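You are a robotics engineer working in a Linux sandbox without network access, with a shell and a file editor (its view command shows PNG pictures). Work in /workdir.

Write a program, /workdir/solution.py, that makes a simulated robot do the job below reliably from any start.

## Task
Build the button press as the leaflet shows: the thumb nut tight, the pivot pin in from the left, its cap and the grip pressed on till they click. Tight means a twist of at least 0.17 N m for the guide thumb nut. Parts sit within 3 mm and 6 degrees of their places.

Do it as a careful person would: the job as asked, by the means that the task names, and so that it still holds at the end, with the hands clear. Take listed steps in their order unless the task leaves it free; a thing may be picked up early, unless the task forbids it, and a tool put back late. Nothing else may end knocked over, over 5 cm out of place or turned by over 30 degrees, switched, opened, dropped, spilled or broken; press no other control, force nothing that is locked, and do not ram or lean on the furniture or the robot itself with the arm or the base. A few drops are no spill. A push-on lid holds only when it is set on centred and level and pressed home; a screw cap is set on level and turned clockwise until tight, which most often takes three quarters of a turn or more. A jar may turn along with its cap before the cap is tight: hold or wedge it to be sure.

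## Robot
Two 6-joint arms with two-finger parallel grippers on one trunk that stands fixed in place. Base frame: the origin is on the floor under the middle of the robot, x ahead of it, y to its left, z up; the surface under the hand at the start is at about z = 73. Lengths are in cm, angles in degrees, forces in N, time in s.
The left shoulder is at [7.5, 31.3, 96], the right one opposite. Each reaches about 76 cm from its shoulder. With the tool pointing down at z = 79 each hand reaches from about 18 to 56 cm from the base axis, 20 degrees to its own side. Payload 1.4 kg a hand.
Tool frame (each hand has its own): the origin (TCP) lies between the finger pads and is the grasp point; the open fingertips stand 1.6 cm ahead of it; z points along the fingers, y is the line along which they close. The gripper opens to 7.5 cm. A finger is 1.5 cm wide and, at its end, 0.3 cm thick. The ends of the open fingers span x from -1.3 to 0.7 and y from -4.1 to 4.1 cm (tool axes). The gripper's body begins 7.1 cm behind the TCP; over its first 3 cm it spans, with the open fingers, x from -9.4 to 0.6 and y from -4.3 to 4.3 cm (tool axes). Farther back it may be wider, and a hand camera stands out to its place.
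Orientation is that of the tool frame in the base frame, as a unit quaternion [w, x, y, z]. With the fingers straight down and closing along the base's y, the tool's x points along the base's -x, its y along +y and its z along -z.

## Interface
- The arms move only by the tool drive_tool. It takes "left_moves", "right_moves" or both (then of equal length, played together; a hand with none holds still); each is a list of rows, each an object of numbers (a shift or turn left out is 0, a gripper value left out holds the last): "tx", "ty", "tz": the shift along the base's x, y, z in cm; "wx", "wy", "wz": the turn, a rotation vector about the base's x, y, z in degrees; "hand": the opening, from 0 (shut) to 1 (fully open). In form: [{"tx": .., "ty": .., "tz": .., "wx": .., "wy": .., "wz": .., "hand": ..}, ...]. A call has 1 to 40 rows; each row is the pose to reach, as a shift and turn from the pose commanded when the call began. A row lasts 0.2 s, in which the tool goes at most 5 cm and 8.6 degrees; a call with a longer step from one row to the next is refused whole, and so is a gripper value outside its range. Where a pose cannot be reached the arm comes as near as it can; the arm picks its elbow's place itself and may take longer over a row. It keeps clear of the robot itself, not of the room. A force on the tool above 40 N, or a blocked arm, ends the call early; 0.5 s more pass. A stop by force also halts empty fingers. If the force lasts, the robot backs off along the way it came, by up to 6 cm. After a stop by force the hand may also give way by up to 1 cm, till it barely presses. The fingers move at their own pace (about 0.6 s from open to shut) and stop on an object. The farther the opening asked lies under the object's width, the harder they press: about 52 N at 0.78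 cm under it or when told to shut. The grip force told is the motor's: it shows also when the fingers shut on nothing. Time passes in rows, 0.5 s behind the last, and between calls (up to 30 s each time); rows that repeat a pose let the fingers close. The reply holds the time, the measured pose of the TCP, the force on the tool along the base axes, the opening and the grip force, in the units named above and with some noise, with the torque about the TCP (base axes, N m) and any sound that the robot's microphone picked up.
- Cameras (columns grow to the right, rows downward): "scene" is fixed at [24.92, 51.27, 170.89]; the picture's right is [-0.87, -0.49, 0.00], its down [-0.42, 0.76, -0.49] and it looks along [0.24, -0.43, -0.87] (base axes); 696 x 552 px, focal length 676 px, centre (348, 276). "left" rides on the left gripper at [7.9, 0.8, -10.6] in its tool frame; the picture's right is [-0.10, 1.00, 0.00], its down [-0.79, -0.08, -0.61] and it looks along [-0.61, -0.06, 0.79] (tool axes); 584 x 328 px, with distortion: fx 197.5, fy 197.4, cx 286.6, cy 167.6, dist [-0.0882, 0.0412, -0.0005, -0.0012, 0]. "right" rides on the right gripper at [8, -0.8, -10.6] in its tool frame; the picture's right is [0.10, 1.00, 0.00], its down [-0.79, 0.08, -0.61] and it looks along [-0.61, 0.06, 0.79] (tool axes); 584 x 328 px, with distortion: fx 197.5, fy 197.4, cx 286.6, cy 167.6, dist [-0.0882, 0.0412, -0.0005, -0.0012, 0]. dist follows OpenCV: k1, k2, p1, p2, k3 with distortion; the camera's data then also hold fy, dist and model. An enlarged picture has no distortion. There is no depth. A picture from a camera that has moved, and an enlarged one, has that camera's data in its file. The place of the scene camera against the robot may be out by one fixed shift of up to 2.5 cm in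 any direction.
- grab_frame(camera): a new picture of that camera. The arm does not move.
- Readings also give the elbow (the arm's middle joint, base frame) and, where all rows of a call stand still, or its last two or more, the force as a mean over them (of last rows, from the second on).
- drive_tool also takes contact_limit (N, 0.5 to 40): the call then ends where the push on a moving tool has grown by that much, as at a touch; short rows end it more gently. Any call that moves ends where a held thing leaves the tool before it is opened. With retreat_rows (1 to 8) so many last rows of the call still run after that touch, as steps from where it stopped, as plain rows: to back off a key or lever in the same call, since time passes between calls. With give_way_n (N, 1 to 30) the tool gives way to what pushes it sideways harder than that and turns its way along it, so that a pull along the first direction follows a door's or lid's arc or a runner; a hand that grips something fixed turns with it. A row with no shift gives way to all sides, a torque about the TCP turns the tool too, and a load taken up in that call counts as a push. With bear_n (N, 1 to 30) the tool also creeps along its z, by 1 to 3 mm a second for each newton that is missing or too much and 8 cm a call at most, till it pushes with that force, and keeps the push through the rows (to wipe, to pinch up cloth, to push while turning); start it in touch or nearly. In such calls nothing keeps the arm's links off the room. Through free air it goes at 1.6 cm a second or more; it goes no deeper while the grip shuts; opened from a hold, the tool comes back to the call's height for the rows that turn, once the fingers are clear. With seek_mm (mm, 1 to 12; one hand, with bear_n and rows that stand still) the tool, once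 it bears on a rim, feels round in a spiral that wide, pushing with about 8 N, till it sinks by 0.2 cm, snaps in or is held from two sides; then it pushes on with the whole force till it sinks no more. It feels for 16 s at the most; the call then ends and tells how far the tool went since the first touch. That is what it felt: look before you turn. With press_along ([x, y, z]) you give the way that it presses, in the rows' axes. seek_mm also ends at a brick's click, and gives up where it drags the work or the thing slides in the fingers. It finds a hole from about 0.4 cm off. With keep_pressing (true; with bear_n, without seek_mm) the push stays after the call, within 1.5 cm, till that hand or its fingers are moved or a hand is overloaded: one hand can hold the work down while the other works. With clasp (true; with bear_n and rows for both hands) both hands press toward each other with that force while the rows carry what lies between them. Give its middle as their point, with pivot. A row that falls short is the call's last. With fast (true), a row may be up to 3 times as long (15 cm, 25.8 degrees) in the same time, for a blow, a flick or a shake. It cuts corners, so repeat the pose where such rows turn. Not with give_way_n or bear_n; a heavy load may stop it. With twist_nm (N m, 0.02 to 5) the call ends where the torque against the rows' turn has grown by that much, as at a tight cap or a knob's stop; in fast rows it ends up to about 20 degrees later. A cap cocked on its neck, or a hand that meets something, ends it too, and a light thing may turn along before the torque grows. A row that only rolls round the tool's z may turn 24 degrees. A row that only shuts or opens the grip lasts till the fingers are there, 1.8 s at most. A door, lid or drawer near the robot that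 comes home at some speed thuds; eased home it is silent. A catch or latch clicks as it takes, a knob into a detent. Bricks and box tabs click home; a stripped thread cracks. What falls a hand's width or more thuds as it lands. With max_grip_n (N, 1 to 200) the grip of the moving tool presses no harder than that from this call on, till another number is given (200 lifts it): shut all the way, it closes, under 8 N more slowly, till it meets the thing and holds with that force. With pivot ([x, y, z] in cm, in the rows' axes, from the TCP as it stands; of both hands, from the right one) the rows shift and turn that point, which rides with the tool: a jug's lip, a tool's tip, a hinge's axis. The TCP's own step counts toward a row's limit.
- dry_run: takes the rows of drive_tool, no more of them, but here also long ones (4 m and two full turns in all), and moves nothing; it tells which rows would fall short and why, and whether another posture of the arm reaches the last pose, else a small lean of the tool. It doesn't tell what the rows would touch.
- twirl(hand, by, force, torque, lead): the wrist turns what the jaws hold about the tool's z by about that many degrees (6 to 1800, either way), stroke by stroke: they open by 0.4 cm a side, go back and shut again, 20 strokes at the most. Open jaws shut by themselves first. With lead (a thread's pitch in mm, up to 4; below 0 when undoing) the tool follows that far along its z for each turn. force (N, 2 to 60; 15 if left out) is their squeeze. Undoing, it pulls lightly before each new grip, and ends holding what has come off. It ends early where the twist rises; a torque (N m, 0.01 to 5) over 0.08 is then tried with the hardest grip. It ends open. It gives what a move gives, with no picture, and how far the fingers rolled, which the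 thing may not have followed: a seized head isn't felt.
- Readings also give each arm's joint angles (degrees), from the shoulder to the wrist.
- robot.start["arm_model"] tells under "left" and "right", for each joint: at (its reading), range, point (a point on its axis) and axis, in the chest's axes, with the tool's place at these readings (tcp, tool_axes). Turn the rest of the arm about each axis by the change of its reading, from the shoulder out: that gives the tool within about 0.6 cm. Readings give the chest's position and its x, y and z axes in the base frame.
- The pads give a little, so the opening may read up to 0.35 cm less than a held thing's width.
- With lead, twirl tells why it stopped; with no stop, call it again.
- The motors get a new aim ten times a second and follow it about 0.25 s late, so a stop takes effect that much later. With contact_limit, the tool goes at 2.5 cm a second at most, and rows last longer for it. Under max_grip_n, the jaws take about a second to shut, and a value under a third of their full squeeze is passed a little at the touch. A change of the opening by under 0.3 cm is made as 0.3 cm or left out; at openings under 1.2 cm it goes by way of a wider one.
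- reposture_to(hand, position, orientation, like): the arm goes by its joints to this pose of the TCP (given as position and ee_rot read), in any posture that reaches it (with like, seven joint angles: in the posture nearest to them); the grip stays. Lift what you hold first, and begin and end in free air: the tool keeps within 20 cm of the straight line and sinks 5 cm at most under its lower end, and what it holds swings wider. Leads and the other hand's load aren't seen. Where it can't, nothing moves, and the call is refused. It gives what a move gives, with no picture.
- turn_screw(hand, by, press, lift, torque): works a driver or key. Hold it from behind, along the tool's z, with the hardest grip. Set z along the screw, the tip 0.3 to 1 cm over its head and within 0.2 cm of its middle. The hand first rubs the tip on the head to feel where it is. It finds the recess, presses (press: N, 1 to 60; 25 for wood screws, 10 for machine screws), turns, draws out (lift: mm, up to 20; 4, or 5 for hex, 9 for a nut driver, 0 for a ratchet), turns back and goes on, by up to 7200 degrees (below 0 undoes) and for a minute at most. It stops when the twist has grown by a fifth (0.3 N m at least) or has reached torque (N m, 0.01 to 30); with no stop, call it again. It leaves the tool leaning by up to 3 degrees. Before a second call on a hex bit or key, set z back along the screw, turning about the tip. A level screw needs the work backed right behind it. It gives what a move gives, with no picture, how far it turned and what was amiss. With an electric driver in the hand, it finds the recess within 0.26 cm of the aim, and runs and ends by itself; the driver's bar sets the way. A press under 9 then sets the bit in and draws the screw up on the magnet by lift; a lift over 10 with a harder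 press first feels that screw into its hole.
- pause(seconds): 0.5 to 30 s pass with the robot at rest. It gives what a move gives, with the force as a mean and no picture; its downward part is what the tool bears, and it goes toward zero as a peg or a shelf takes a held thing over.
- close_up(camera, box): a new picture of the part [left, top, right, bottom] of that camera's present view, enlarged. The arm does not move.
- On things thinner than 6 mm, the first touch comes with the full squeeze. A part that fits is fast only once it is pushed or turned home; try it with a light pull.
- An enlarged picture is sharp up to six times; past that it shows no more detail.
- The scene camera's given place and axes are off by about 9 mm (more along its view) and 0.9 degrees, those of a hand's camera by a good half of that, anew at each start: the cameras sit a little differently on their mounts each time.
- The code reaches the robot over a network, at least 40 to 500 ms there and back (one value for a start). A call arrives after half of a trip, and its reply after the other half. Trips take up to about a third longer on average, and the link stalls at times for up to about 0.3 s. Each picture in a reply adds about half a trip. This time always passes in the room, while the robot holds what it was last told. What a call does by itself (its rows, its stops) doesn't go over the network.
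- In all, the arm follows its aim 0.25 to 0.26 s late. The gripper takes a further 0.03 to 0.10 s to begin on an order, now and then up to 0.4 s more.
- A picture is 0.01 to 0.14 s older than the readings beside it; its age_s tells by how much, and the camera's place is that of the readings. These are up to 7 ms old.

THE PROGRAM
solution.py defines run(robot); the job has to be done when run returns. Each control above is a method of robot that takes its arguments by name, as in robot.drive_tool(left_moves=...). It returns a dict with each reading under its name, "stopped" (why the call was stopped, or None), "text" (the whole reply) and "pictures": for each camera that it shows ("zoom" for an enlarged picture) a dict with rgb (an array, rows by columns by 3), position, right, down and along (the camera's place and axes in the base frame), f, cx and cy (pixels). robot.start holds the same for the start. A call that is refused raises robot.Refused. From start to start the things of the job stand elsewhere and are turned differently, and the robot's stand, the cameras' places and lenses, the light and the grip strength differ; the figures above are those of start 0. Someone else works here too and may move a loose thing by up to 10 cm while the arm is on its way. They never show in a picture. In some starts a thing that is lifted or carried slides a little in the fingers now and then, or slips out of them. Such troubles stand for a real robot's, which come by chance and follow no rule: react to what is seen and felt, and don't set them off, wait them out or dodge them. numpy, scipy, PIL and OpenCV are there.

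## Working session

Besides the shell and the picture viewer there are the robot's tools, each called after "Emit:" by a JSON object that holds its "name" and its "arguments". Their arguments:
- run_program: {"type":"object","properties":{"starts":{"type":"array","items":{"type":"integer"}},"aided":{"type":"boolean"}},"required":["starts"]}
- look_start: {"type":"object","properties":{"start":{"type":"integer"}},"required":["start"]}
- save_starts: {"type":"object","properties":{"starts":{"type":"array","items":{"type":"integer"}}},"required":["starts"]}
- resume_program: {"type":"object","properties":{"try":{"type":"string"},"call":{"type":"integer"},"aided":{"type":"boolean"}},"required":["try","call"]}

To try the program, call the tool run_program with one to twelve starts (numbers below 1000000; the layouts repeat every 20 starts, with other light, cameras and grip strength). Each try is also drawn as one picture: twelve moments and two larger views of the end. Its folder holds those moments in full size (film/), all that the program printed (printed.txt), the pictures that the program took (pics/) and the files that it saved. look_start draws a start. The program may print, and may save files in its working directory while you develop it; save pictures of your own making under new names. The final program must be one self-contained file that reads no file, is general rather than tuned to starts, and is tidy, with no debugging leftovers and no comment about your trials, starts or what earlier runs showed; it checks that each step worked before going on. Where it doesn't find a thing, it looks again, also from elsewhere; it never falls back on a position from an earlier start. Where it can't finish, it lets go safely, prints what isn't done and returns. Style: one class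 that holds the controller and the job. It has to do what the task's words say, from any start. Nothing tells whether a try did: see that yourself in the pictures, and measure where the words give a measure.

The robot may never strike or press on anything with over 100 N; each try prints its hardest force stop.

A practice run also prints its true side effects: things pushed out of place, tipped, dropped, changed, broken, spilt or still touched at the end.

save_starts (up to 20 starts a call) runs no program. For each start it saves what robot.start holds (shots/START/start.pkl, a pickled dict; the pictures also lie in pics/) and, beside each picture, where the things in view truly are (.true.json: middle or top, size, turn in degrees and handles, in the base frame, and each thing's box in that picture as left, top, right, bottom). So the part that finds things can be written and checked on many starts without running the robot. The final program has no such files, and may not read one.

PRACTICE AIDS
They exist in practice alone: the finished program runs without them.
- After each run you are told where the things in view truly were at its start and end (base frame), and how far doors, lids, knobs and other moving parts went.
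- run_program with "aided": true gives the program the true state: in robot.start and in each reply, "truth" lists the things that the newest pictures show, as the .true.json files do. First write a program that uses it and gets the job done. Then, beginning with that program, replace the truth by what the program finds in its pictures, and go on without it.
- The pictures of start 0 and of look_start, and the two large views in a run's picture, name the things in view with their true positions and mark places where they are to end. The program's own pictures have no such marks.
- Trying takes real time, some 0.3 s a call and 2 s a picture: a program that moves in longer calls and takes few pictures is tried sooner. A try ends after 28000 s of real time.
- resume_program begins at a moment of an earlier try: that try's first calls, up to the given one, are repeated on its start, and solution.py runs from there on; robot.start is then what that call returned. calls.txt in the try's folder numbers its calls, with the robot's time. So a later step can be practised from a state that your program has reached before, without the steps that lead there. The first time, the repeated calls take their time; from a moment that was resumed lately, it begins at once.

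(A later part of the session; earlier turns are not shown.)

```bash
cd /workdir; sed -n '231,500p' src/f_parts.py
```

```text
        raise Trouble(f'the {name} could not be taken')

    def retake(self, name, hands):
        """Draws a part that is amiss at its seat out again; returns the hand and the seat."""
        part, plans = PARTS[name], []
        for hand in hands:
            cost, grasps = self.options(hand, name, self.place_of(name), True)
            cost += self.liking(name)
            plans.append((cost.min(), hand, self.seated[name] @ grasps[cost.argmin()]))
        cost, hand, grasp = min(plans, key=lambda plan: plan[0])
        if not np.isfinite(cost):
            raise Trouble(f'there is no way to take the {name} again')
        self.go_over(hand, grasp, part.width + 1.4, 2.5)
        self.close_on(hand, grasp, part.width, SQUEEZE.get(name, 200))
        self.note_load(hand, name, self.frame() @ self.seated.pop(name))
        self.withdraw(hand)
        return hand, part.seat

    # ------------------------------------------------------------ bringing a part to its seat

    def over_seat(self, hand, seat, height):
        """The tool pose that has the held part that high over a seat (given in the frame's axes)."""
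        return self.work() @ seat @ shift(0, 0, height) @ inverse(self.in_hand(hand))

    def off_seat(self, hand, seat):
        """The held part's shift and turn from a seat, in the seat's axes."""
        return between(self.work() @ seat, self.load(hand))

    def sight(self, hand, seat, height):
        """Looks at the frame, the held part and the part in focus with each hand's camera that has them in view.

        Tells whether all that should be seen was seen."""
        self.check_load(hand)
        point = apply(self.work() @ seat, (0, 0, height))
        radius = 7 + 5 * (self.held[hand][0] == 'lever') + max(distance(point, boxes_at(self.frame(), FRAME_BOXES)) - 2, 0)
        frames, parts, bases = [], [], []
        for camera in (hand, OTHER[hand]):
            ray = apply(inverse(self.camera(camera)), point)
            if camera == hand or np.abs(ray[:2]).max() < .8 * ray[2] < 30:
                frames.append(self.see_frame(self.look(camera, point, radius)) or self.see_frame(self.look(camera, point, 20), 2.))
                if frames[-1] or camera == hand:
                    parts.append(self.see_held(hand, camera))
                if frames[-1] and self.focus:
                    bases.append(self.see_focus(camera, point, 4.5))
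        if not any(frames):
            raise Lost('the frame is not where it was')
        return all(any(seen) or False not in seen for seen in (parts, bases))

    def approach(self, hand, seat, height):
        """Carries the held part over its seat and has the other hand watch."""
        self.carry(hand, self.work() @ seat @ shift(0, 0, height + 1))
        self.watch_seat(hand, seat, height)

    def watch_seat(self, hand, seat, height, anew=False):
        rises = [.2, .6, 1.1, .8 + PARTS[self.held[hand][0]].hold[2] / 2] + [-1] * bool(self.focus)
        marks = apply(self.work() @ seat, np.outer(np.add(height, rises), Z))
        self.watch(hand, marks[1], marks, anew)

    def align(self, hand, seat, height, within):
        """Brings the held part over a seat by sight."""
        name, misses = self.held[hand][0], 0
        for look in range(5):
            before = self.off_seat(hand, seat)
            if not self.sight(hand, seat, height):
                misses += 1
                if misses > 2 or self.gripping(OTHER[hand]):
                    raise Trouble(f'the {name} or its place is not seen')
                self.watch_seat(hand, seat, height, True)
                continue
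            off, T = self.off_seat(hand, seat), self.over_seat(hand, seat, height)
            if self.reach(hand, T)[1] < -1:
                raise Trouble(f'the {hand} hand cannot reach the place of the {name}')
            far = np.linalg.norm(off[:3] - height * Z) > .5 or np.linalg.norm(off[3:]) > 3
            if far:
                self.slide(hand, T, .5)
            self.settle(hand, T, self.in_hand(hand)[:3, 3], (self.work() @ seat)[:3, 2], within)
            if np.linalg.norm(off[:3] - before[:3]) < .25 and (look or not far):
                return

    def stroke(self, hand, seat, keys):
        """Traces keys from a seat with the held part, which may touch something; returns how far off the seat it ends."""
        self.trace(hand, self.work() @ seat, self.in_hand(hand), keys)
        self.check_load(hand)
        self.unsettle_load(hand, .04, .7)
        self.unsettle_focus(.5)
        return self.off_seat(hand, seat)

    def leanings(self, hand, seat, height):
        """Directions across the seat in which there is room to lean the held part, the surest first."""
        name = self.held[hand][0]
        ahead = heading(inverse(self.in_hand(hand))[:3, 2])
        ways = turn(2, ahead + np.array([90, -90, 180, 135, -135, 0]))[..., 0]
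        leans = np.c_[0 * ways + height * Z, np.cross(Z, ways) * ENTRY[name][1]]
        q, spare = self.reach(hand, nudge(self.work() @ seat, leans) @ inverse(self.in_hand(hand)))
        share = np.minimum(self.room(hand, q, self.gap[hand], self.obstacles(hand))[0], spare / 4)
        return ways[np.argsort(-np.minimum(share, .3), kind='stable')[:max(2, (share > 0).sum())]]

    def lean_in(self, hand, seat, mouth, way):
        """Leaning, the held part dips into its seat's mouth, is pushed against the wall and comes upright."""
        back, lean = ENTRY[self.held[hand][0]]
        self.stroke(hand, seat, [np.r_[rows, (mouth + height) * Z - way * back * behind, np.cross(Z, way) * lean * share, way * push - press * Z]
                                 for rows, behind, height, share, push, press in [
                                     (3, 1, .5, 1, 0, 0), (4, 1, 0, 1, 0, 3), (1, 1, 0, 1, 0, 4), (4, 0, -.1, 1, 1.8, 4),
                                     (1, 0, -.1, 1, 1.8, 4), (6, 0, -.1, -.2, 1, 4), (2, 0, -.2, 0, 0, 3)]])

    def rock(self, hand, seat, newtons=4., twist=0.):
        """Wobbles the held part about its leading end while it is pushed along its seat's axis."""
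        height = self.off_seat(hand, seat)[2] - .1
        keys = [np.r_[1, 0, 0, height, 2.5 * np.cos(a), 2.5 * np.sin(a), twist * np.sin(a / 2), 0, 0, -newtons]
                for a in np.arange(12) * np.pi / 3]
        return self.stroke(hand, seat, keys + [np.r_[2, 0, 0, height, 0, 0, 0, 0, 0, -newtons]])

    def enter(self, hand, seat, mouth, tries=9):
        """Feels the held part into its seat's mouth: straight at first, and leaning if that fails."""
        name = self.held[hand][0]
        deep = mouth - ENTERED.get(name, .4)
        for attempt in range(tries):
            self.align(hand, seat, mouth + .3, .06)
            if attempt and attempt % 2 == 0:
                ways = self.leanings(hand, seat, mouth)
                self.lean_in(hand, seat, mouth, ways[(attempt // 2 - 1) % len(ways)])
            else:
                aim, axis = seat @ shift(self.random.normal(size=3) * [.1, .1, 0] * (attempt > 1)), (self.work() @ seat)[:3, 2]
                self.correct(hand, self.over_seat(hand, aim, mouth - .15), self.in_hand(hand)[:3, 3], axis, force=-axis)
            off = self.off_seat(hand, seat)
            for least in (-.2, .1, .2):
                if deep < off[2] < mouth - least and np.hypot(*off[:2]) < .6:
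                    off = self.rock(hand, seat, twist=3 * (name == 'guide'))
            if off[2] <= deep and np.hypot(*off[:2]) < .45:
                return
            self.slide(hand, self.over_seat(hand, seat @ shift(off[:3] * [1, 1, 0]), mouth + .7), .4, free=False)
            if attempt % 3 == 2 and not self.gripping(OTHER[hand]):
                self.watch_seat(hand, seat, mouth, True)
        raise Trouble(f'the {name} does not go in')

    def lower(self, hand, seat, height, tries=3, newtons=3., twist=0.):
        """Pushes the held part along its seat's axis, rocking it where it sticks; tells whether it got to the height."""
        for attempt in range(tries):
            off = self.rock(hand, seat, newtons + attempt, twist) if attempt else self.off_seat(hand, seat)
            key = np.r_[off[:2] * .5, height, 0, 0, 0, 0, 0, -newtons]
            if off[2] > height + .12:
                off = self.stroke(hand, seat, [np.r_[3 + int(1.5 * (off[2] - height)), key], np.r_[2, key]])
            if off[2] < height + .15:
                break
        return off[2] < height + .3

    # ------------------------------------------------------------ pressing a part home with both hands

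    def strength(self, hand, q, way):
        """The force with which a hand can push that way before its aim leads it too far."""
        lead = give(hand, q, PINCH, 30 * way)
        return 30 * MOST_LEAD / np.abs(lead).max() if self.spare_angle(hand, q + lead) > -1 else 0.

    def grasp_worth(self, hand, grasps, gap, without, way=None, enough=20):
        """For tool poses in the frame's axes: how well the hand gets there and pushes that way; 0 where it can't."""
        q, spare = self.reach(hand, np.array([self.frame() @ grasps @ shift(0, 0, -back) for back in (0, 2.5)]))
        able, worth = np.flatnonzero((spare.min(0) > 3) & (np.abs(q[0, :, 4]) < 72)), np.zeros(len(grasps))
        for i, room in zip(able, self.room(hand, q[:, able], gap, self.obstacles(hand, without))[0].min(0) if len(able) else ()):
            if room > -.1:
                force = enough if way is None else min(self.strength(hand, q[0, i], way), enough)
                worth[i] = force + 6 * min(room, 1) + min(spare[:, i].min(), 12) / 4 + self.random.random()
        return worth

    @staticmethod
    def best_of(worths, grasps):
        hand = max(worths, key=lambda hand: worths[hand].max())
        if worths[hand].max() < 15:
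            raise Trouble('no hand can take hold of the press')
        return hand, grasps[worths[hand].argmax()]

    def go_over(self, hand, grasp, gap, back, alone=True):
        """Brings a hand to back cm short of a tool pose in the frame's axes, and looks at the frame from there."""
        q = self.reach(hand, self.frame() @ grasp @ shift(0, 0, -back))[0]
        if alone:
            self.clear_of(hand, q)
        self.travel(hand, q, gap)
        point = apply(self.frame() @ grasp, PINCH)
        if not self.see_frame(self.look(hand, point, 10), .5) and not self.see_frame(self.look(hand, point, 20), 2.):
            self.check_frame()

    def close_on(self, hand, grasp, width, squeeze=200):
        self.slide(hand, self.frame() @ grasp, .7)
        self.settle(hand, self.frame() @ grasp, PINCH, within=.1)
        self.set_gap(hand, 0, max_grip_n=squeeze)
        if abs(self.gap[hand] - width) > .5:
            raise Trouble(f'the {hand} hand did not get hold')

    def brace(self, hand, name, way, enough):
        """Closes a hand on a seated part, in a posture from which it can push that way."""
        part = PARTS[name]
        grasps = part.seat @ GRASPS[name].reshape(-1, 4, 4)
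        grasp = self.best_of({hand: self.grasp_worth(hand, grasps, part.width + 1.2, [name], way, enough)}, grasps)[1]
        self.go_over(hand, grasp, part.width + 1.4, 2.5, False)
        self.close_on(hand, grasp, part.width)

    def press(self, hand, way, helper, counter, share, levels):
        """One hand pushes ever harder, and the other with a share of that the counter way, till it snaps."""
        starts = {arm: self.tool(arm) for arm in SIDE}
        most = self.strength(helper, self.joints(helper), counter)
        for level in levels:
            forces = level * np.array([.2, .45, .7, .9, 1, 1, 1, .75, .5, .25, 0, 0])
            holds = np.clip(share(np.maximum(forces, np.roll(forces, -1) * (forces > 0))), 0, most)
            self.drive({hand: self.pushing(hand, starts[hand], PINCH, np.outer(forces, way)),
                        helper: self.pushing(helper, starts[helper], PINCH, np.outer(holds, counter))})
            if self.snapped() or max(np.linalg.norm((self.tool(arm) - starts[arm])[:3, 3]) for arm in SIDE) > 2.5:
                break

    def snapped(self):
        return 'snap' in self.heard or 'click' in self.heard
```

```bash
cd /workdir; cat src/h_job.py
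```

```text
    # ------------------------------------------------------------ the steps of the leaflet

    def leave(self, hand, seat):
        """Makes sure that the held part is at its seat, leaves it there and draws the hand back."""
        name = self.held[hand][0]
        self.sight(hand, seat, self.off_seat(hand, seat)[2])
        if np.hypot(*self.off_seat(hand, seat)[:2]) > .5:
            raise Trouble(f'the {name} is beside its place')
        self.let_go(hand)
        self.seated[name] = inverse(self.frame()) @ self.work() @ PARTS[name].seat
        self.slide(hand, self.tool(hand) @ shift(0, 0, -2.5), .6)

    def insert(self, name):
        """Puts a part into its hole or over its stud."""
        hand, seat = self.fetch(name, ['left'] if name == 'pin' else SIDE)
        self.approach(hand, seat, PARTS[name].depth)
        self.enter(hand, seat, PARTS[name].depth)
        if not self.lower(hand, seat, RELEASE.get(name, 0.), 4, twist=4 * (name == 'guide')):
            raise Trouble(f'the {name} sticks')
        self.leave(hand, seat)

    def put_spring(self, name):
        hand, seat = self.fetch(name)
        self.approach(hand, seat, 0)
        for _ in range(4):
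            self.align(hand, seat, .35, .07)
            self.stroke(hand, seat, [(rows, 0, 0, -.1, 0, 0, 0, 0, 0, -.7) for rows in (3, 2)])
            if np.hypot(*self.off_seat(hand, seat)[:2]) < .2:
                break
            self.slide(hand, self.over_seat(hand, seat, .5), .4, free=False)
        self.lower(hand, seat, 0, 1, 1.5)
        self.leave(hand, seat)

    def put_ram(self, name):
        """The ram passes through the spring, wherever that stands, and takes it along to the bush's bore."""
        hand, seat = self.fetch(name)
        self.focus_on('spring')
        self.approach(hand, seat, PARTS[name].depth)
        self.align(hand, seat, 9.5, .07)
        self.stroke(hand, seat, [(4, 0, 0, 7.8, 0, 0, 0, 0, 0, 0)])
        if not self.sight(hand, seat, 7.8) or np.hypot(*self.off_seat(hand, seat)[:2]) > .45:
            raise Trouble('the ram is not in the spring')
        self.focus_on(None)
        self.align(hand, seat, 7.2, .07)
        self.stroke(hand, seat, [(5, 0, 0, 5.5, 0, 0, 0, 0, 0, -1.5)])
        if not self.lower(hand, seat, .3, 4, 2):
            raise Trouble('the ram sticks')
        self.seated['spring'] = PARTS['spring'].seat
        self.leave(hand, seat)

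    def put_lever(self, name):
        """The lever dips into the fork with one edge first, and is laid down with its hole in line with the fork's."""
        hand, seat = self.fetch(name)
        self.approach(hand, seat, PARTS[name].depth)
        for side in (1, -1, 1, -1):
            self.align(hand, seat, 2.9, .1)
            keys = [(3, -.2, 2.8, 8, 0, 0), (4, -.2, 2.2, 8, 0, 1), (4, 0, 2, 8, 1.5, 1), (5, 0, 1.6, 0, .7, 1), (4, 0, .6, 0, 0, .5)]
            if self.stroke(hand, seat, [(rows, side * x, 0, z, 0, side * lean, 0, side * push, 0, -press)
                                        for rows, x, z, lean, push, press in keys])[2] < 1.6:
                self.align(hand, seat, .25, .06)
                self.stroke(hand, seat, [(rows, 0, 0, -.1, 0, 0, 0, 0, 0, 0) for rows in (3, 2)])
                return self.leave(hand, seat)
            self.slide(hand, self.over_seat(hand, seat, 3.2), .4, free=False)
        raise Trouble('the lever does not go into the fork')

    def put_cap(self, name):
        """The left hand backs the pin while the right one puts the cap on its end."""
        hand, seat = self.fetch(name, ['right'])
        self.approach(hand, seat, PARTS[name].depth)
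        self.align(hand, seat, 1.6, .1)
        across = self.frame()[:3, 0]
        self.brace('left', 'pin', across, 32)
        self.enter(hand, seat, PARTS[name].depth)
        self.lower(hand, seat, .1)
        self.press(hand, -across, 'left', across, lambda force: force - 2, (12, 20, 27))
        self.leave(hand, seat)
        self.unhand('left')

    def put_grip(self, name):
        """The rod gives way to the lightest touch, so the grip can't feel its way: it is aimed anew till it slides on."""
        hand, seat = self.fetch(name)
        mouth = PARTS[name].depth
        self.focus_on('lever')
        self.approach(hand, seat, mouth)
        for attempt in range(12):
            self.align(hand, seat, mouth + .35, .05)
            aim = self.random.normal(size=2) * .07 * (attempt > 1)
            height = self.stroke(hand, seat, [(rows, *aim, mouth - 1, 0, 0, 0, 0, 0, 0) for rows in (6, 2)])[2]
            if height < mouth - .45 and self.sight(hand, seat, height) and np.hypot(*self.off_seat(hand, seat)[:2]) < .5:
                self.lower(hand, seat, 0)
                return self.leave(hand, seat)
            self.slide(hand, shift(self.work()[:3, :3] @ seat[:3, 2] * (mouth + .6 - height)) @ self.tool(hand), .4, free=False)
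            if attempt % 3 == 2:
                self.watch_seat(hand, seat, mouth, True)
        raise Trouble('the grip does not go on the rod')

    def unhand(self, hand):
        self.follow(hand, self.joints(hand)[None], free=False)
        self.set_gap(hand, self.gap[hand] + 1.4)
        self.slide(hand, self.tool(hand) @ shift(0, 0, -2.5), .6)

    def snap_cap(self):
        """Squeezes the pin's head and the cap in one hand. They barely fit, so one finger first leans on the head."""
        grasps = pose(tool_axes(*np.meshgrid([90, -90], np.arange(-60, 76, 5.))), PIVOT + .2 * X).reshape(-1, 4, 4) @ shift(-PINCH)
        hand, grasp = self.best_of({hand: self.grasp_worth(hand, grasps, FULL_GAP, ['pin', 'cap', 'arm']) for hand in SIDE}, grasps)
        side = -np.sign(grasp[0, 1])
        finger = shift(0, side * FULL_GAP / 2, FINGERTIP[2])
        start = grasp @ nudge(finger, np.array([0, .3 * side, -2.4, 10 * side, 0, 0])) @ inverse(finger)
        self.go_over(hand, start, FULL_GAP, 1.5)
        self.slide(hand, self.frame() @ start, .5)
        self.see_frame(self.look(hand, apply(self.frame(), PIVOT), 7))
        self.settle(hand, self.frame() @ start, finger[:3, 3], within=.12)
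        keys = [(4, .3, 1, 10, 0, 0), (3, -.2, 1, 10, 3, 0), (2, -.2, 1, 10, 3, 0), (5, -.2, .8, 0, 2.5, 0), (4, -.15, 0, 0, 1, 1.5)]
        self.trace(hand, self.frame() @ grasp @ finger, finger, [(rows, 0, side * out, -back, side * lean, 0, 0, 0, -side * push, ahead)
                                                                 for rows, out, back, lean, push, ahead in keys])
        if between(self.frame() @ grasp, self.tool(hand))[2] > -.8:
            self.follow(hand, self.joints(hand)[None], free=False)
            self.set_gap(hand, 0, max_grip_n=200)
            self.note(self.robot.pause(seconds=.5))
            self.set_gap(hand, FULL_GAP)
        self.slide(hand, self.tool(hand) @ shift(0, 0, -3), .5, free=False)
        return self.snapped()

    def snap_grip(self):
        """One hand pushes the grip along the rod while the other holds the base down, lest the frame tip."""
        back = -self.place_of('grip')[:3, 2]
        knob = self.seated['grip'] @ grasp_table(KNOB).reshape(-1, 4, 4)
        ends = []
        for hand in SIDE:
            pushes = self.grasp_worth(hand, knob, KNOB.width + 1.2, ['grip', 'arm'], back, 48)
            holds = self.grasp_worth(OTHER[hand], BASE_HOLDS @ shift(0, 0, -.5), 0, ['arm'], -Z, 42)
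            for i in np.argsort(-pushes)[:12]:
                boxes = self.arm_boxes(hand, self.reach(hand, self.frame() @ knob[i])[0])
                apart = self.room(OTHER[hand], self.reach(OTHER[hand], self.frame() @ BASE_HOLDS)[0], 0, boxes)[1] > 1.5
                ends.append((pushes[i] + (holds * apart).max(), hand, knob[i], BASE_HOLDS[(holds * apart).argmax()]))
        _, hand, grasp, hold = max(ends, key=lambda end: end[0])
        helper = OTHER[hand]
        self.park(hand)
        self.go_over(helper, hold, 0, 2)
        self.slide(helper, self.frame() @ hold @ shift(0, 0, -.2), .5)
        self.push(helper, self.frame() @ hold, FINGERTIP, np.outer([1, 3, 3], -Z))
        self.go_over(hand, grasp, KNOB.width + 1.4, 2.5, False)
        self.close_on(hand, grasp, KNOB.width)
        self.press(hand, back, helper, -Z, lambda force: 1.3 * force - 7, (22, 27, 31, 35, 39, 43))
        self.unhand(hand)
        self.slide(helper, shift(0, 0, 2.5) @ self.tool(helper), .6)
        return self.snapped()

    def nut_strokes(self):
        """The hand, and its grasps on the nut from the start of a stroke to its end."""
        T, plans = self.frame() @ PARTS['nut'].seat @ shift(0, 0, .25), []
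        for hand in SIDE:
            cost = self.costs(hand, 'nut', T, GRASPS['nut'], True)
            for count in range(4, 12):
                worst = np.max([np.roll(cost, -k, 1) for k in range(count + 1)], 0) + np.abs(TILTS)[:, None] / 90 - count / 6
                tilt, spin = np.unravel_index(worst.argmin(), worst.shape)
                plans.append((worst.min(), hand, TILTS[tilt], spin * 10 - 180 + np.arange(2 * count, -1, -1) * 5.))
        cost, hand, tilt, spins = min(plans, key=lambda plan: plan[0])
        if not np.isfinite(cost):
            raise Trouble('there is no room to turn the nut')
        return hand, inverse(self.frame()) @ T @ grasp_poses(PARTS['nut'], np.full(len(spins), tilt), spins)

    def tighten_nut(self):
        """Turns the nut down stroke by stroke till it twice stands a twist well over the one asked for."""
        hand, grasps = self.nut_strokes()
        wide = PARTS['nut'].width + .8
        self.go_over(hand, grasps[-1], wide + .4, 2.5)
        self.slide(hand, self.frame() @ grasps[-1], .6)
        stops = 0
        for stroke in range(int(3600 / (5 * len(grasps)))):
            qs = self.reach(hand, self.frame() @ grasps)[0]
            back = forward(hand, self.aims_for(hand, np.r_[self.joints(hand)[None], qs[::-2], qs[:1]])[0])
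            self.drive({hand: back}, {hand: np.r_[[wide] * (len(back) - 1), 0]}, max_grip_n=50 if stops else 25)
            if abs(self.gap[hand] - PARTS['nut'].width) > .45:
                break
            done = self.follow(hand, qs[1:], free=False, twist_nm=FIRM_TWIST if stops else .15)
            early = np.linalg.norm(between(self.frame() @ grasps[-1], self.tool(hand))[3:]) > 2.5 * len(grasps) - 5
            stops = 0 if done else stops + (early or not stops)
            if stops > 2:
                break
            if stroke % 8 == 7:
                self.see_frame(self.look(hand, apply(self.frame(), STUD), 9))
        self.unhand(hand)
        return stops > 2

    def see_seated(self, name):
        """Looks at a part that was left at its seat and tells whether it sits well; one that is gone is forgotten."""
        part, marks = PARTS[name], apply(self.place_of(name), core_of(name))
        point = apply(self.place_of(name), np.array(part.hold) * [0, 0, 1])
        marks = marks[distance(marks, boxes_at(self.frame(), FRAME_BOXES)) > .1]
        self.focus_on(name)
        sightings = 0
        for _ in range(4):
            hand = self.view_from_near(point, marks, [*self.seated])
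            if self.see_frame(self.look(hand, point, 15 if name == 'grip' else 9), 1.) and self.see_focus(hand, point, 3.5 + .2 * size_of(name), 1.2):
                sightings += 1
                off = between(part.seat, self.seated[name])
                well = off[2] < SEATED_BELOW.get(name, .3) and np.hypot(*off[:2]) < SEATED_WITHIN.get(name, .25)
                if well or sightings > 1:
                    break
        self.focus_on(None)
        if not sightings:
            self.forget(name)
            raise Lost(f'the {name} is not at its place')
        return well

    def to_do(self):
        return [name for name in STEPS if name not in self.fast]

    def do_step(self):
        """Puts the next part on, checks it and makes it fast."""
        name = self.to_do()[0]
        if name == 'ram' and name not in self.seated and name in self.tried and not self.see_seated('spring'):
            self.fast.discard('spring')
            return
        self.tried.add(name)
        if name not in self.seated or not self.see_seated(name):
            self.heard = ''
            dict(spring=self.put_spring, ram=self.put_ram, lever=self.put_lever, cap=self.put_cap,
                 grip=self.put_grip).get(name, self.insert)(name)
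            if not self.see_seated(name):
                raise Trouble(f'the {name} does not sit well')
        fasten = dict(nut=self.tighten_nut, cap=self.snap_cap, grip=self.snap_grip).get(name)
        if fasten and not (name != 'nut' and self.snapped()) and not fasten():
            raise Trouble(f'the {name} is not fast')
        self.fast.add(name)

    def recover(self, trouble):
        """Frees the hands after a step that did not work."""
        print('trying again, as', trouble)
        self.focus_on(None)
        for hand in SIDE:
            if hand in self.held:
                self.withdraw(hand)
                self.set_down(hand)
            elif self.gripping(hand):
                self.unhand(hand)

    def withdraw(self, hand):
        """Draws the held part out of its seat, if it is in it."""
        part = PARTS[self.held[hand][0]]
        seat = self.frame() @ part.seat
        off = apply(inverse(seat), self.load(hand)[:3, 3])
        if np.hypot(*off[:2]) < 2.8 and -1 < off[2] < part.depth + .7:
            self.slide(hand, shift(seat[:3, 2] * (part.depth + 1 - off[2])) @ self.tool(hand), .4, free=False)
            self.check_load(hand)

    def get_ready(self):
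        """Finds the frame and what stands around, learns the arms' errors and finds the parts."""
        self.fixtures = [box_of((TABLE_FRONT, 120), (-40, 25), (TABLE, TABLE + 24))]
        for hand in SIDE:
            self.park(hand)
        self.find_frame()
        self.see_surroundings()
        for hand in SIDE:
            self.persist(self.calibrate, hand, remedy=self.check_frame)
            self.park(hand)
        self.see_surroundings()
        self.persist(self.survey)
        self.see_surroundings()

    def persist(self, task, *arguments, remedy=None):
        """Does a task, and after trouble frees the hands, looks around and tries again."""
        trouble = None
        for _ in range(6):
            try:
                if trouble:
                    self.recover(trouble)
                    (remedy or self.survey)()
                return task(*arguments)
            except Trouble as new:
                trouble = new
        raise trouble

    def build(self):
        try:
            if not self.loose:
                self.get_ready()
            if not self.seated:
                self.persist(self.bring_home)
            for _ in range(2 * len(STEPS)):
                if self.to_do():
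                    self.persist(self.survey)
                    self.persist(self.do_step)
        except (Trouble, self.robot.Refused) as trouble:
            print('Stopped, as', trouble)
        print('Not done: ' + ', '.join(self.to_do()) if self.to_do() else 'The press is built.')
        for hand in SIDE:
            self.park(hand)


def run(robot):
    PressBuilder(robot).build()
```

```bash
cd /workdir; cat src/e_find.py src/g_haul.py; (for i in $(seq 1 400); do echo "$(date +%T) $(free -m | awk 'NR==2{print $3}') $(ps -eo rss,cmd | grep -i python | grep -v grep | awk '{printf "%d ", $1/1024}')"; sleep 15; done > /tmp/mem.log 2>&1 &) 
```

```text
    # ------------------------------------------------------------ finding things

    def overviews(self, near=None):
        """Whole views of the table: the scene camera's first, then the hands' of what has been seen the least."""
        area = WORK_AREA + Z
        unseen = np.ones(len(area)) if near is None else np.exp(-nearest(area, near) / 12)
        view = self.look('scene')
        for _ in range(8):
            yield view
            solids = self.cover(view['name'], [*self.loose, *([] if view['name'] == 'scene' else ['arms'])])['solids']
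            unseen = unseen * np.where(self.open_to(view, area, solids), .03, 1)
            solids, choices = self.cover('scene', [*self.loose, *self.seated, 'arms'])['solids'], []
            for point in self.random.choice(area, 14, p=unseen / unseen.sum()):
                hand = 'left' if point[1] > self.random.normal() * 12 else 'right'
                for q in self.viewpoints(hand, point, (28, 42), 300, ['arm'])[:6]:
                    guess = dict(self.lens_of(hand), camera=forward(hand, q) @ self.mount(hand))
                    choices.append((unseen @ self.open_to(guess, area, solids), hand, q))
            if choices:
                _, hand, q = max(choices, key=lambda choice: choice[0])
                self.clear_of(hand, q)
                self.travel(hand, q, FULL_GAP)
                view = self.look(hand)

    def lens_of(self, name):
        lens = self.lens[name]
        return dict(name=name, f=lens['f'], centre=np.array([lens['cx'], lens['cy']]), size=np.array(lens['rgb'].shape[1::-1]))

    @staticmethod
    def open_to(view, points, solids):
        """Which points a view shows well."""
        eye = view['camera'][:3, 3]
        good = in_view(view, points, 25) & (np.linalg.norm(points - eye, axis=1) < view['f'] / 4.2)
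        if view['name'] in SIDE:
            good &= project(view, points)[:, 1] < .62 * view['size'][1]
        good[good] = ~hidden(points[good], eye, solids, 1.5)
        return good

    def patches(self, view, tint, height):
        """The middles of the largest patches of a tint that a view shows, taken to be that high over the table."""
        mask = cv2.morphologyEx(np.uint8(tints(view['rgb'], view['white'])[tint]), cv2.MORPH_OPEN, np.ones((5, 5)))
        _, _, stats, middles = cv2.connectedComponentsWithStats(mask)
        points = on_level(view, middles[1 + np.argsort(-stats[1:, 4])], self.level() + height)
        return points[on_table(points)]

    def spot_frame(self, view):
        """The frame's pose as a view shows it and a closer view of it, or None."""
        view = self.covered(view, 'frame', *self.seated)
        for centre in self.patches(view, 'green', 9)[:2]:
            poses = pose(turn(2, np.arange(0, 360, 8)), centre - 9 * Z) @ shift(-1.5, -5.5, 0)
            match = search(FRAME_SHAPE, poses, view, 5, trust_of(1, 1, .1, .5, .5, 6), (0, 4, 8), True, tries=8)
            near = self.covered(self.look(view['name'], apply(match.pose, (1, 4, 10)), 18), 'frame', *self.seated)
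            match = search(FRAME_SHAPE, [match.pose], near, 1, trust_of(1, 1, .3, 1, 1, 4), (0, 4, 8), True, 3)
            if match.score > LIKELY and match.count > 200:
                return match.pose, near

    def find_frame(self):
        for view in self.overviews():
            T, near = self.spot_frame(view) or (None, None)
            if T is None:
                continue
            if self.frame_anchor is None:
                self.frame_anchor = pose(turn(2, heading(T[:3, 0])), [*T[:2, 3], TABLE])
            else:
                self.unsettle_frame(2, 5, T)
            if self.see_frame(near, 2.):
                return
        raise Trouble('the frame is nowhere to be seen')

    def fixtures_in(self, view):
        """The large things beyond the work that a view shows, such as the leaflet's stand, as tall boxes."""
        xs, ys = np.arange(58., 96), np.arange(-84., 84)
        grid = np.stack([*np.meshgrid(xs, ys), np.full((len(ys), len(xs)), self.level())], -1)
        busy = cv2.remap(clutter(view, .5 * scale_of(view)), np.float32(project(view, grid)), None, cv2.INTER_LINEAR) > BUSY
        busy &= ~hidden(grid.reshape(-1, 3), view['camera'][:3, 3], self.cover(view['name'])['solids'], 2.).reshape(busy.shape)
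        busy = cv2.morphologyEx(np.uint8(busy), cv2.MORPH_CLOSE, np.ones((3, 3)))
        _, labels, stats, _ = cv2.connectedComponentsWithStats(cv2.morphologyEx(busy, cv2.MORPH_OPEN, np.ones((4, 4))))
        strips = ((stats[:, 4] > 70)[labels] & (labels > 0)).reshape(-1, 6, len(xs)).any(1)
        fronts = grey_opening(np.where(strips.any(1), xs[strips.argmax(1)], 120), 3)
        return [box_of((x - 1, 130), (y - 1.5, y + 6.5), (TABLE, TABLE + 27)) for x, y in zip(fronts, ys[::6]) if x < 120]

    def see_surroundings(self):
        """Finds the table's front edge and the large things on it."""
        view, edge = self.covered(self.look('scene')), join(wire([(0, -60, 0), (0, 45, 0)], 1.))
        lines = [fit(edge, shift(x, 0, self.level()), view, trust_of(1, .01, .01, .01, .01, 1), (3, 2, 1)) for x in range(18, 33)]
        self.front = max([18] + [line.pose[0, 3] for line in lines if line.score > .4])
        self.fixtures = self.fixtures_in(view)

    def hints(self, view, near):
        """Points at which a view shows something small that is not known yet: the plainest first, or the nearest to some points."""
        view, scale = self.covered(view, *([] if near is None else ['frame'])), scale_of(view)
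        busy = clutter(view, .7 * scale)
        peaks = np.argwhere((busy == cv2.dilate(busy, np.ones((int(2.5 * scale) | 1,) * 2))) & (busy > BUSY))
        points = on_level(view, peaks[:, ::-1], self.level() + 1)
        depth = -distance(points, self.fixtures_in(view))
        rank = -busy[tuple(peaks.T)] if near is None else nearest(points, near) / 100
        order = np.argsort((depth > 0) + rank)
        sharp = np.linalg.norm(points - view['camera'][:3, 3], axis=1) < view['f'] / 3.6
        points = points[order][(on_table(points, 0 if near is None else 6) & (depth < 4) & sharp & (points[:, 0] > self.front))[order]]
        return points[~hidden(points, view['camera'][:3, 3], view['cover']['solids'], .5)]

    def ground(self, view, point):
        """The height of what a thing rests on where a view shows the point."""
        for x, y, (_, top) in (PLATE, WOOD):
            local = apply(inverse(self.frame()), on_level(view, project(view, point), self.level() + top + 1))
            if x[0] < local[0] < x[1] and y[0] < local[1] < y[1]:
                return self.level() + top
        return self.level()

    def match_at(self, name, view, point, rests):
        """The worth and the pose of the best match of a part that rests in one of these ways where a view shows the point."""
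        part, middle, fits = PARTS[name], middle_of(name), []
        for rest in rests:
            centre = on_level(view, project(view, point), apply(rest, middle)[2])
            yaws = [0] if is_round(name, rest) else np.arange(0, 180 if name == 'block' else 360, 12 - size_of(name) // 3)
            poses = shift(centre * [1, 1, 0]) @ pose(turn(2, yaws)) @ rest
            trust = level_trust(rest, 1, .01 if len(yaws) == 1 else 8)
            match = search(part.shape, poses, view, .5 * size_of(name) + 1, trust, middle, True, 3, 3 if len(yaws) == 1 else 6)
            matches = [match] + [search(part.shape, [swung(match.pose, core_of(name).mean(0), half + a) for a in (0, -4, 4)], view,
                                        1.5, trust, middle, True) for half in (0, 180) if len(yaws) > 1 and match.score > .3]
            for match in matches:
                whole = len(outline(part.shape, match.pose, dict(view, cover=NOTHING), -999)) * (.5 if name in IN_BLOCK else .8)
                fits.append((self.worth(name, match, view) * min(1, match.count / max(whole, 1)), levelled(rest, match.pose)))
        return max(fits, key=lambda found: found[0])

    def worth(self, name, match, view):
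        """A match's score, less if its colour is wrong or it sticks in the frame."""
        tint = tint_share(view, apply(match.pose, core_of(name)), TINT.get(name, 'grey'))
        inside = distance(apply(match.pose, [box.pose[:3, 3] for box in PARTS[name].boxes] + [(0, -15, 1)] * (name == 'lever')),
                          boxes_at(self.frame(), FRAME_BOXES)).min() < 0
        return match.score * min(1, tint / .6, match.count / 40, 1 - .5 * inside)

    def identify(self, camera, points, rests, on_frame=False):
        """Looks closely at points and takes note of the things there; rests tells how each that is sought may rest."""
        eye, found = self.camera(camera)[:3, 3], []
        for point in points:
            sure = {name: T for name, (worth, T) in self.sort_out(found).items() if worth > SURE}
            if len(sure) == len(rests):
                break
            if any(hidden(point[None], eye, moved(T, PARTS[name].shape)['solids'], .6)[0] for name, T in sure.items()):
                continue
            near = self.covered(self.look(camera, point, 12 if {'lever', 'block'} & set(rests) - set(sure) else 8))
            column, row = project(near, point).astype(int)
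            reach = int(3.5 * near['f'] / np.linalg.norm(point - eye))
            shown = tints(near['rgb'][max(row - reach, 0):row + reach, max(column - reach, 0):column + reach], near['white'])
            ground = shift(0, 0, self.ground(near, point) if on_frame else self.level())
            found += [(*self.match_at(name, near, point, ground @ rests[name]), name) for name in rests
                      if shown[TINT.get(name, 'grey')].sum() > .02 * reach ** 2]
        for name, (worth, self.loose[name]) in self.sort_out(found).items():
            if name != 'block' and (on_frame or camera in SIDE or worth < .5):
                self.unsure.append(name)
                self.faint.add(name)

    def sort_out(self, found):
        """Of matches (worth, pose, name), the best likely one of each thing such that no two overlap."""
        chosen, taken = {}, [box for name, T in self.loose.items() if name != 'block' for box in boxes_at(T, PARTS[name].boxes)]
        for worth, T, name in sorted(found, key=lambda entry: -entry[0] * size_of(entry[2]) ** .15):
            refuted = any(other == name and np.linalg.norm(point - T[:3, 3]) < 1.5 for other, point in self.refuted)
            if worth > LIKELY and name not in chosen and not refuted and T[0, 3] > self.front and distance(apply(T, core_of(name)), taken).min() > .1:
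                chosen[name] = worth, T
                taken += boxes_at(T, PARTS[name].boxes)
        return chosen

    def missing(self):
        known = [*self.loose, *self.seated, *(name for name, _ in self.held.values())]
        return [name for name in PARTS if name not in known]

    def whereabouts(self, any_way):
        """Where the missing things were last seen, if they may lie in any way."""
        return [self.last_seen.get(name, WORK_AREA.mean(0)) for name in self.missing()] if any_way else None

    def seek(self, view, near=None):
        """Takes note of the missing things that a view shows: as they are laid out, or lying in any way near some points."""
        camera, eye = view['name'], view['camera'][:3, 3]
        if 'block' in self.missing():
            points = self.patches(view, 'yellow', 2)
            points = points[~hidden(points, eye, self.cover(camera)['solids'], .5)]
            self.identify(camera, points[:5], dict(block=RESTS['block'][:1]))
        standing = {name: [shift(0, 0, rise)] for name, rise in IN_BLOCK.items() if name in self.missing()}
        if standing and 'block' in self.loose:
            holes = apply(self.loose['block'], BLOCK_HOLES)
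            self.identify(camera, holes[in_view(view, holes)], standing)
        rests = {name: RESTS[name][:1 if near is None else None] for name in self.missing()
                 if name != 'block' and (near is not None or name not in IN_BLOCK)}
        if rests:
            self.identify(camera, self.hints(view, near)[:20 + 3 * len(rests)], rests, near is not None)

    def shows(self, view, name):
        """Whether a loose thing's place is open to a view."""
        points = apply(self.loose[name], core_of(name))
        points = points[points[:, 2] >= np.median(points[:, 2])]
        solids = self.cover(view['name'], [name, 'block', *IN_BLOCK])['solids']
        return (in_view(view, points, 10) & ~hidden(points, view['camera'][:3, 3], solids, .8)).mean() > .8

    def glance(self, view):
        """Checks the loose things that a view shows, and forgets those that are gone."""
        for name in [name for name in self.loose if self.shows(view, name)]:
            T = self.loose[name]
            seen = self.see_loose(name, T, self.look(view['name'], apply(T, middle_of(name)), 3 + .6 * size_of(name)), 1.5)
            if seen is not None:
                self.loose[name] = levelled(T, seen)
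            elif name not in self.faint:
                self.forget(name)

    def forget(self, name):
        """Takes note that a thing is not where it was."""
        self.last_seen[name] = apply(self.place_of(name), middle_of(name))
        self.held = {hand: load for hand, load in self.held.items() if load[0] != name}
        self.fast.discard(name)
        self.focus_on(None)
        for places in (self.loose, self.seated):
            places.pop(name, None)

    def check_frame(self):
        """Makes sure of the frame's place, and finds it anew if it has been moved."""
        if not self.see_frame(self.look('scene', apply(self.frame(), (1, 4, 10)), 18), 1.):
            self.find_frame()

    def survey(self):
        """Makes sure of the places of the frame and of all loose things."""
        for hand in SIDE:
            self.park(hand)
        self.check_frame()
        self.glance(self.look('scene'))
        self.refuted = []
        for any_way in (False, True)[set(self.missing()) <= set(self.last_seen):]:
            for view in self.overviews(self.whereabouts(any_way)) if self.missing() else ():
                near = self.whereabouts(any_way)
                self.seek(view, near)
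                while self.unsure:
                    self.inspect_loose(self.unsure.pop(), near is not None)
                if not self.missing():
                    break
        if self.missing():
            raise Trouble(f'the {self.missing()[0]} is nowhere to be seen')

    def view_from_near(self, point, marks, without=()):
        """Puts a hand where its camera sees a point, and most marks, obliquely from near; returns the hand."""
        solids, choices = self.cover('scene', [*without, 'arms'])['solids'], []
        for hand in SIDE:
            for q in self.viewpoints(hand, point, (17, 32), 700, ['arm'])[:50]:
                eye = (forward(hand, q) @ self.mount(hand))[:3, 3]
                cost = 4 * hidden(marks, eye, solids, .4).mean() + abs(angle(eye - point, Z) - 50) / 50 + np.linalg.norm(eye - point) / 20
                choices.append((cost + np.abs(q - self.joints(hand)).max() / 200 + self.random.random() / 5, hand, q))
        if not choices:
            raise Trouble('there is no room to look from near')
        _, hand, q = min(choices, key=lambda choice: choice[0])
        self.clear_of(hand, q)
        self.travel(hand, q, FULL_GAP)
        return hand

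    def inspect_loose(self, name, any_way):
        """Makes sure from near that a part is there, and which way up it lies."""
        T = self.loose[name]
        point = apply(T, middle_of(name))
        hand = self.view_from_near(point, apply(T, core_of(name))[-32:], [name, 'block'])
        view = self.covered(self.look(hand, point, 3.5 + .6 * size_of(name)), name)
        rests = list(shift(0, 0, self.ground(view, point)) @ RESTS[name]) if any_way else []
        worth, self.loose[name] = self.match_at(name, view, point, rests + [shift(point * [-1, -1, 0]) @ T] * (not any_way or name in IN_BLOCK))
        if worth < LIKELY:
            self.refuted.append((name, T[:3, 3]))
            del self.loose[name]

    # ------------------------------------------------------------ hauling the frame to where both hands can work on it

    def in_the_way(self, frames, name):
        """How near a loose part comes to the base of the frame at each of its poses."""
        corners = corners_of(boxes_at(self.loose[name], PARTS[name].boxes))
        corners[:, 2] = self.level() + 2
        return distance(apply(inverse(frames), np.unique(corners.round(1), axis=0)), [box_of(*WOOD[:2], (-9, 20))]).min(-1)

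    def haul_way(self):
        """Stances on the frame's way home: clear of what must stay, and past as few loose parts as may be."""
        start = stance_of(self.frame())
        staying = [*self.fixtures, *boxes_at(self.loose['block'], PARTS['block'].boxes), box_of((0, TABLE_FRONT), (-99, 99), (0, 99))]
        parts = [name for name in self.loose if name != 'block']

        def costs(ways):
            stances = np.concatenate([np.linspace(ways[:, i], ways[:, i + 1], 8, axis=1) for i in range(3)], 1)
            frames = frame_at(stances, self.level())
            tight = np.maximum(3 - distance(apply(frames, BASE_RIM), staying, 3.).min(-1), 0)
            swept = sum(np.clip(4 - self.in_the_way(frames, name).min(1), 0, 1.5) for name in parts)
            far = np.maximum(np.hypot(stances[..., 0] - 6, 30 - np.abs(stances[..., 1])) - 52, 0).mean(1)
            off = np.c_[ways[:, -1, :2] - HOME[:2], wrap(ways[:, -1, 2] - HOME[2])] / HOME_SPREAD
            length = np.linalg.norm(np.diff(ways, axis=1) * STANCE_CM, axis=2).sum(1)
            return (tight ** 3).mean(1) * 3 + tight.max(1) + swept + far / 3 + 2 * (off ** 4).sum(1) + (off ** 2).sum(1) + length / 8

        swing, found = wrap(HOME[2] - start[2]), []
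        for degrees in [swing, swing, swing - 360 * np.sign(swing) * (abs(swing) > 140)]:
            way = np.linspace(start, [*HOME[:2], start[2] + degrees], 4)
            for width in (8, 6, 5, 4, 3, 2, 2, 1, 1):
                ways = way + self.random.normal(size=(150, 4, 3)) * width / STANCE_CM * [[0], [1], [1], [.4]] * self.random.random((150, 4, 1))
                ways[0] = way
                cost = costs(ways)
                way = ways[cost.argmin()]
            found.append((cost.min(), way))
        way = min(found, key=lambda entry: entry[0])[1]
        marks = np.r_[0, np.cumsum(np.linalg.norm(np.diff(way, axis=0) * STANCE_CM, axis=1) + 1e-9)]
        return np.array([np.interp(np.linspace(0, marks[-1], 2 + int(marks[-1])), marks, column) for column in way.T]).T

    def haul_loads(self, hand, frames, grasp):
        """For each step from one pose of the frame to the next: the easiest wrench on it, and its share of what the hand bears."""
        feet = apply(frames, FEET)
        wrenches, efforts = [], []
        for before, T, at, to in zip(frames, frames @ grasp, feet, feet[1:]):
            q = joints_for(hand, T)[0]
            forces = np.r_[[-Z], Z - FRICTION * unit(to - at)]
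            arms = np.r_[[apply(before, FRAME_MIDDLE + .8 * Y)], at] - T[:3, 3]
            choices = -FOOT_LOADS @ np.c_[forces, np.cross(arms, forces) / 100]
            J = jacobian(hand, q, (0, 0, 0))
            leads = np.degrees(choices @ np.r_[np.degrees(J[:3]) / 100, J[3:]] / STIFFNESS)
            shares = np.c_[leads / MOST_LEAD, choices[:, 3:] @ T[:3, :3] / GRASP_BEARS]
            effort = (shares ** 6).sum(1) ** (1 / 6) + (self.spare_angle(hand, q + leads) < 0)
            wrenches.append(choices[effort.argmin()])
            efforts.append(effort.min())
        return np.array(wrenches), np.array(efforts)

    def haul_grasp(self, way):
        """The hand and the grasp on the frame that take it farthest along a way with ease, and how many stances that is."""
        frames, plans = frame_at(way[:41], self.level()), []
        for hand in SIDE:
            q, spare = self.reach(hand, frames[:, None] @ HAUL_GRASPS)
            q_back, spare_back = self.reach(hand, frames[0] @ HAUL_GRASPS @ shift(0, 0, -4))
            able = np.logical_and.accumulate((spare > 3) & (np.abs(q[..., 4]) < 65) & (spare_back > 2))
            others = self.obstacles(hand, ['arm', 'frame'])
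            for i in np.flatnonzero(able[1]):
                if self.room(hand, np.array([q[0, i], q_back[i]]), 7., boxes_at(frames[0], FRAME_BOXES))[0].min() > .3:
                    count = np.logical_and.accumulate(able[:, i] & (self.room(hand, q[:, i], 7., others)[1] > 1)).sum()
                    if count > 1:
                        efforts = np.repeat(self.haul_loads(hand, frames[:count:2] if count > 2 else frames[:2], HAUL_GRASPS[i])[1], 2)
                        steps = np.arange(1, count)
                        worst = np.maximum.accumulate(np.resize(np.r_[efforts, efforts[-1]], count - 1))
                        cost = worst + 1.5 * np.maximum(worst - .85, 0) + 2.5 * (1 / steps - 1 / len(way)) + self.random.random() / 20
                        plans.append((cost.min(), hand, HAUL_GRASPS[i], steps[cost.argmin()] + 1))
        if not plans:
            raise Trouble('no hand reaches the frame')
        return min(plans, key=lambda plan: plan[0])[1:]

    def haul(self, way):
        """Takes the frame by its top, bears part of its weight and slides it some way."""
        hand, grasp, count = self.haul_grasp(way)
        before = self.frame()
        q = self.reach(hand, before @ grasp @ shift(0, 0, -4))[0]
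        self.clear_of(hand, q)
        self.travel(hand, q, 7.)
        if not self.see_frame(self.look(hand, apply(before, (0, 3, 17)), 11), 1.) or np.abs(between(before, self.frame())).max() > 2.5:
            return
        self.slide(hand, self.frame() @ grasp, 1.)
        self.settle(hand, self.frame() @ grasp, within=.2)
        self.set_gap(hand, 0, max_grip_n=200)
        if abs(self.gap[hand] - 3.75) < .5:
            self.drag(hand, way[:count] + np.outer(.7 ** np.arange(count), stance_gap(way[0], stance_of(self.frame()))))
        self.follow(hand, self.joints(hand)[None], free=False)
        self.set_gap(hand, FULL_GAP)
        self.slide(hand, self.tool(hand) @ shift(0, 0, -3), 1., free=False)

    def drag(self, hand, way):
        """Slides the held frame through stances, aiming farther ahead where it lags."""
        grasp, level = inverse(self.frame()) @ self.tool(hand), self.level()
        wrenches = self.haul_loads(hand, frame_at(way, level), grasp)[0]
        rows = [(0, wrenches[0] * share) for share in (.3, .6, .85)] + list(enumerate(wrenches, 1))
        rows += rows[-1:] * 5
        ahead, here = np.zeros(3), way[0]
        for first in range(0, len(rows), 7):
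            steps, loads = map(np.array, zip(*rows[first:first + 7]))
            done = self.push(hand, frame_at(way[steps] + ahead, level) @ grasp, (0, 0, 0), loads[:, :3], loads[:, 3:])
            T = self.tool(hand)
            R = turn(2, heading(T[:3, 1]) - heading(grasp[:3, 1]))
            here = stance_of(pose(R, T[:3, 3] - R @ grasp[:3, 3]))
            behind = stance_gap(here, way[steps[-1]])
            if not done or np.linalg.norm(behind * STANCE_CM) > 4.5 or self.gap[hand] < 3:
                break
            ahead += .6 * behind
        if done:
            self.push(hand, self.tool(hand), (0, 0, 0), np.outer([.6, .3, 0], loads[-1, :3]), np.outer([.6, .3, 0], loads[-1, 3:]))
        self.unsettle_frame(1.5, 5, frame_at(here, level))

    def clear_away(self, name, keep_off=()):
        """Sets a loose part down at a free place where it is easy to take."""
        hand, grasp, place = self.plan(name, SIDE, 0, keep_off)
        if self.take(hand, name, grasp):
            self.set_down(hand, place, keep_off)

    def bring_home(self):
        """Brings the frame to where both hands can work on it, and first clears its way."""
        way = None
        for _ in range(25):
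            here = stance_of(self.frame())
            if (np.abs(stance_gap(here, HOME)) < .8 * HOME_SPREAD).all():
                return
            if way is None or np.linalg.norm(stance_gap(here, way) * STANCE_CM, axis=1).min() > 3.5:
                way = self.haul_way()
            way = way[np.linalg.norm(stance_gap(here, way) * STANCE_CM, axis=1).argmin():]
            if len(way) < 3:
                return
            frames = frame_at(way, self.level())
            hindering = [name for name in self.loose if name != 'block' and self.hinders(frames, name)]
            try:
                if hindering:
                    self.clear_away(hindering[0], [box for T in frames[::-2] for box in boxes_at(T, FRAME_BOXES[:1])])
                else:
                    self.haul(way)
            except Trouble as trouble:
                self.recover(trouble)
            self.survey()
        raise Trouble('the frame could not be brought within reach')

    def hinders(self, frames, name):
        near = self.in_the_way(frames, name)
        return near.min() < min(2.5, near[0] - .3) or near[-1] < 2.5
```

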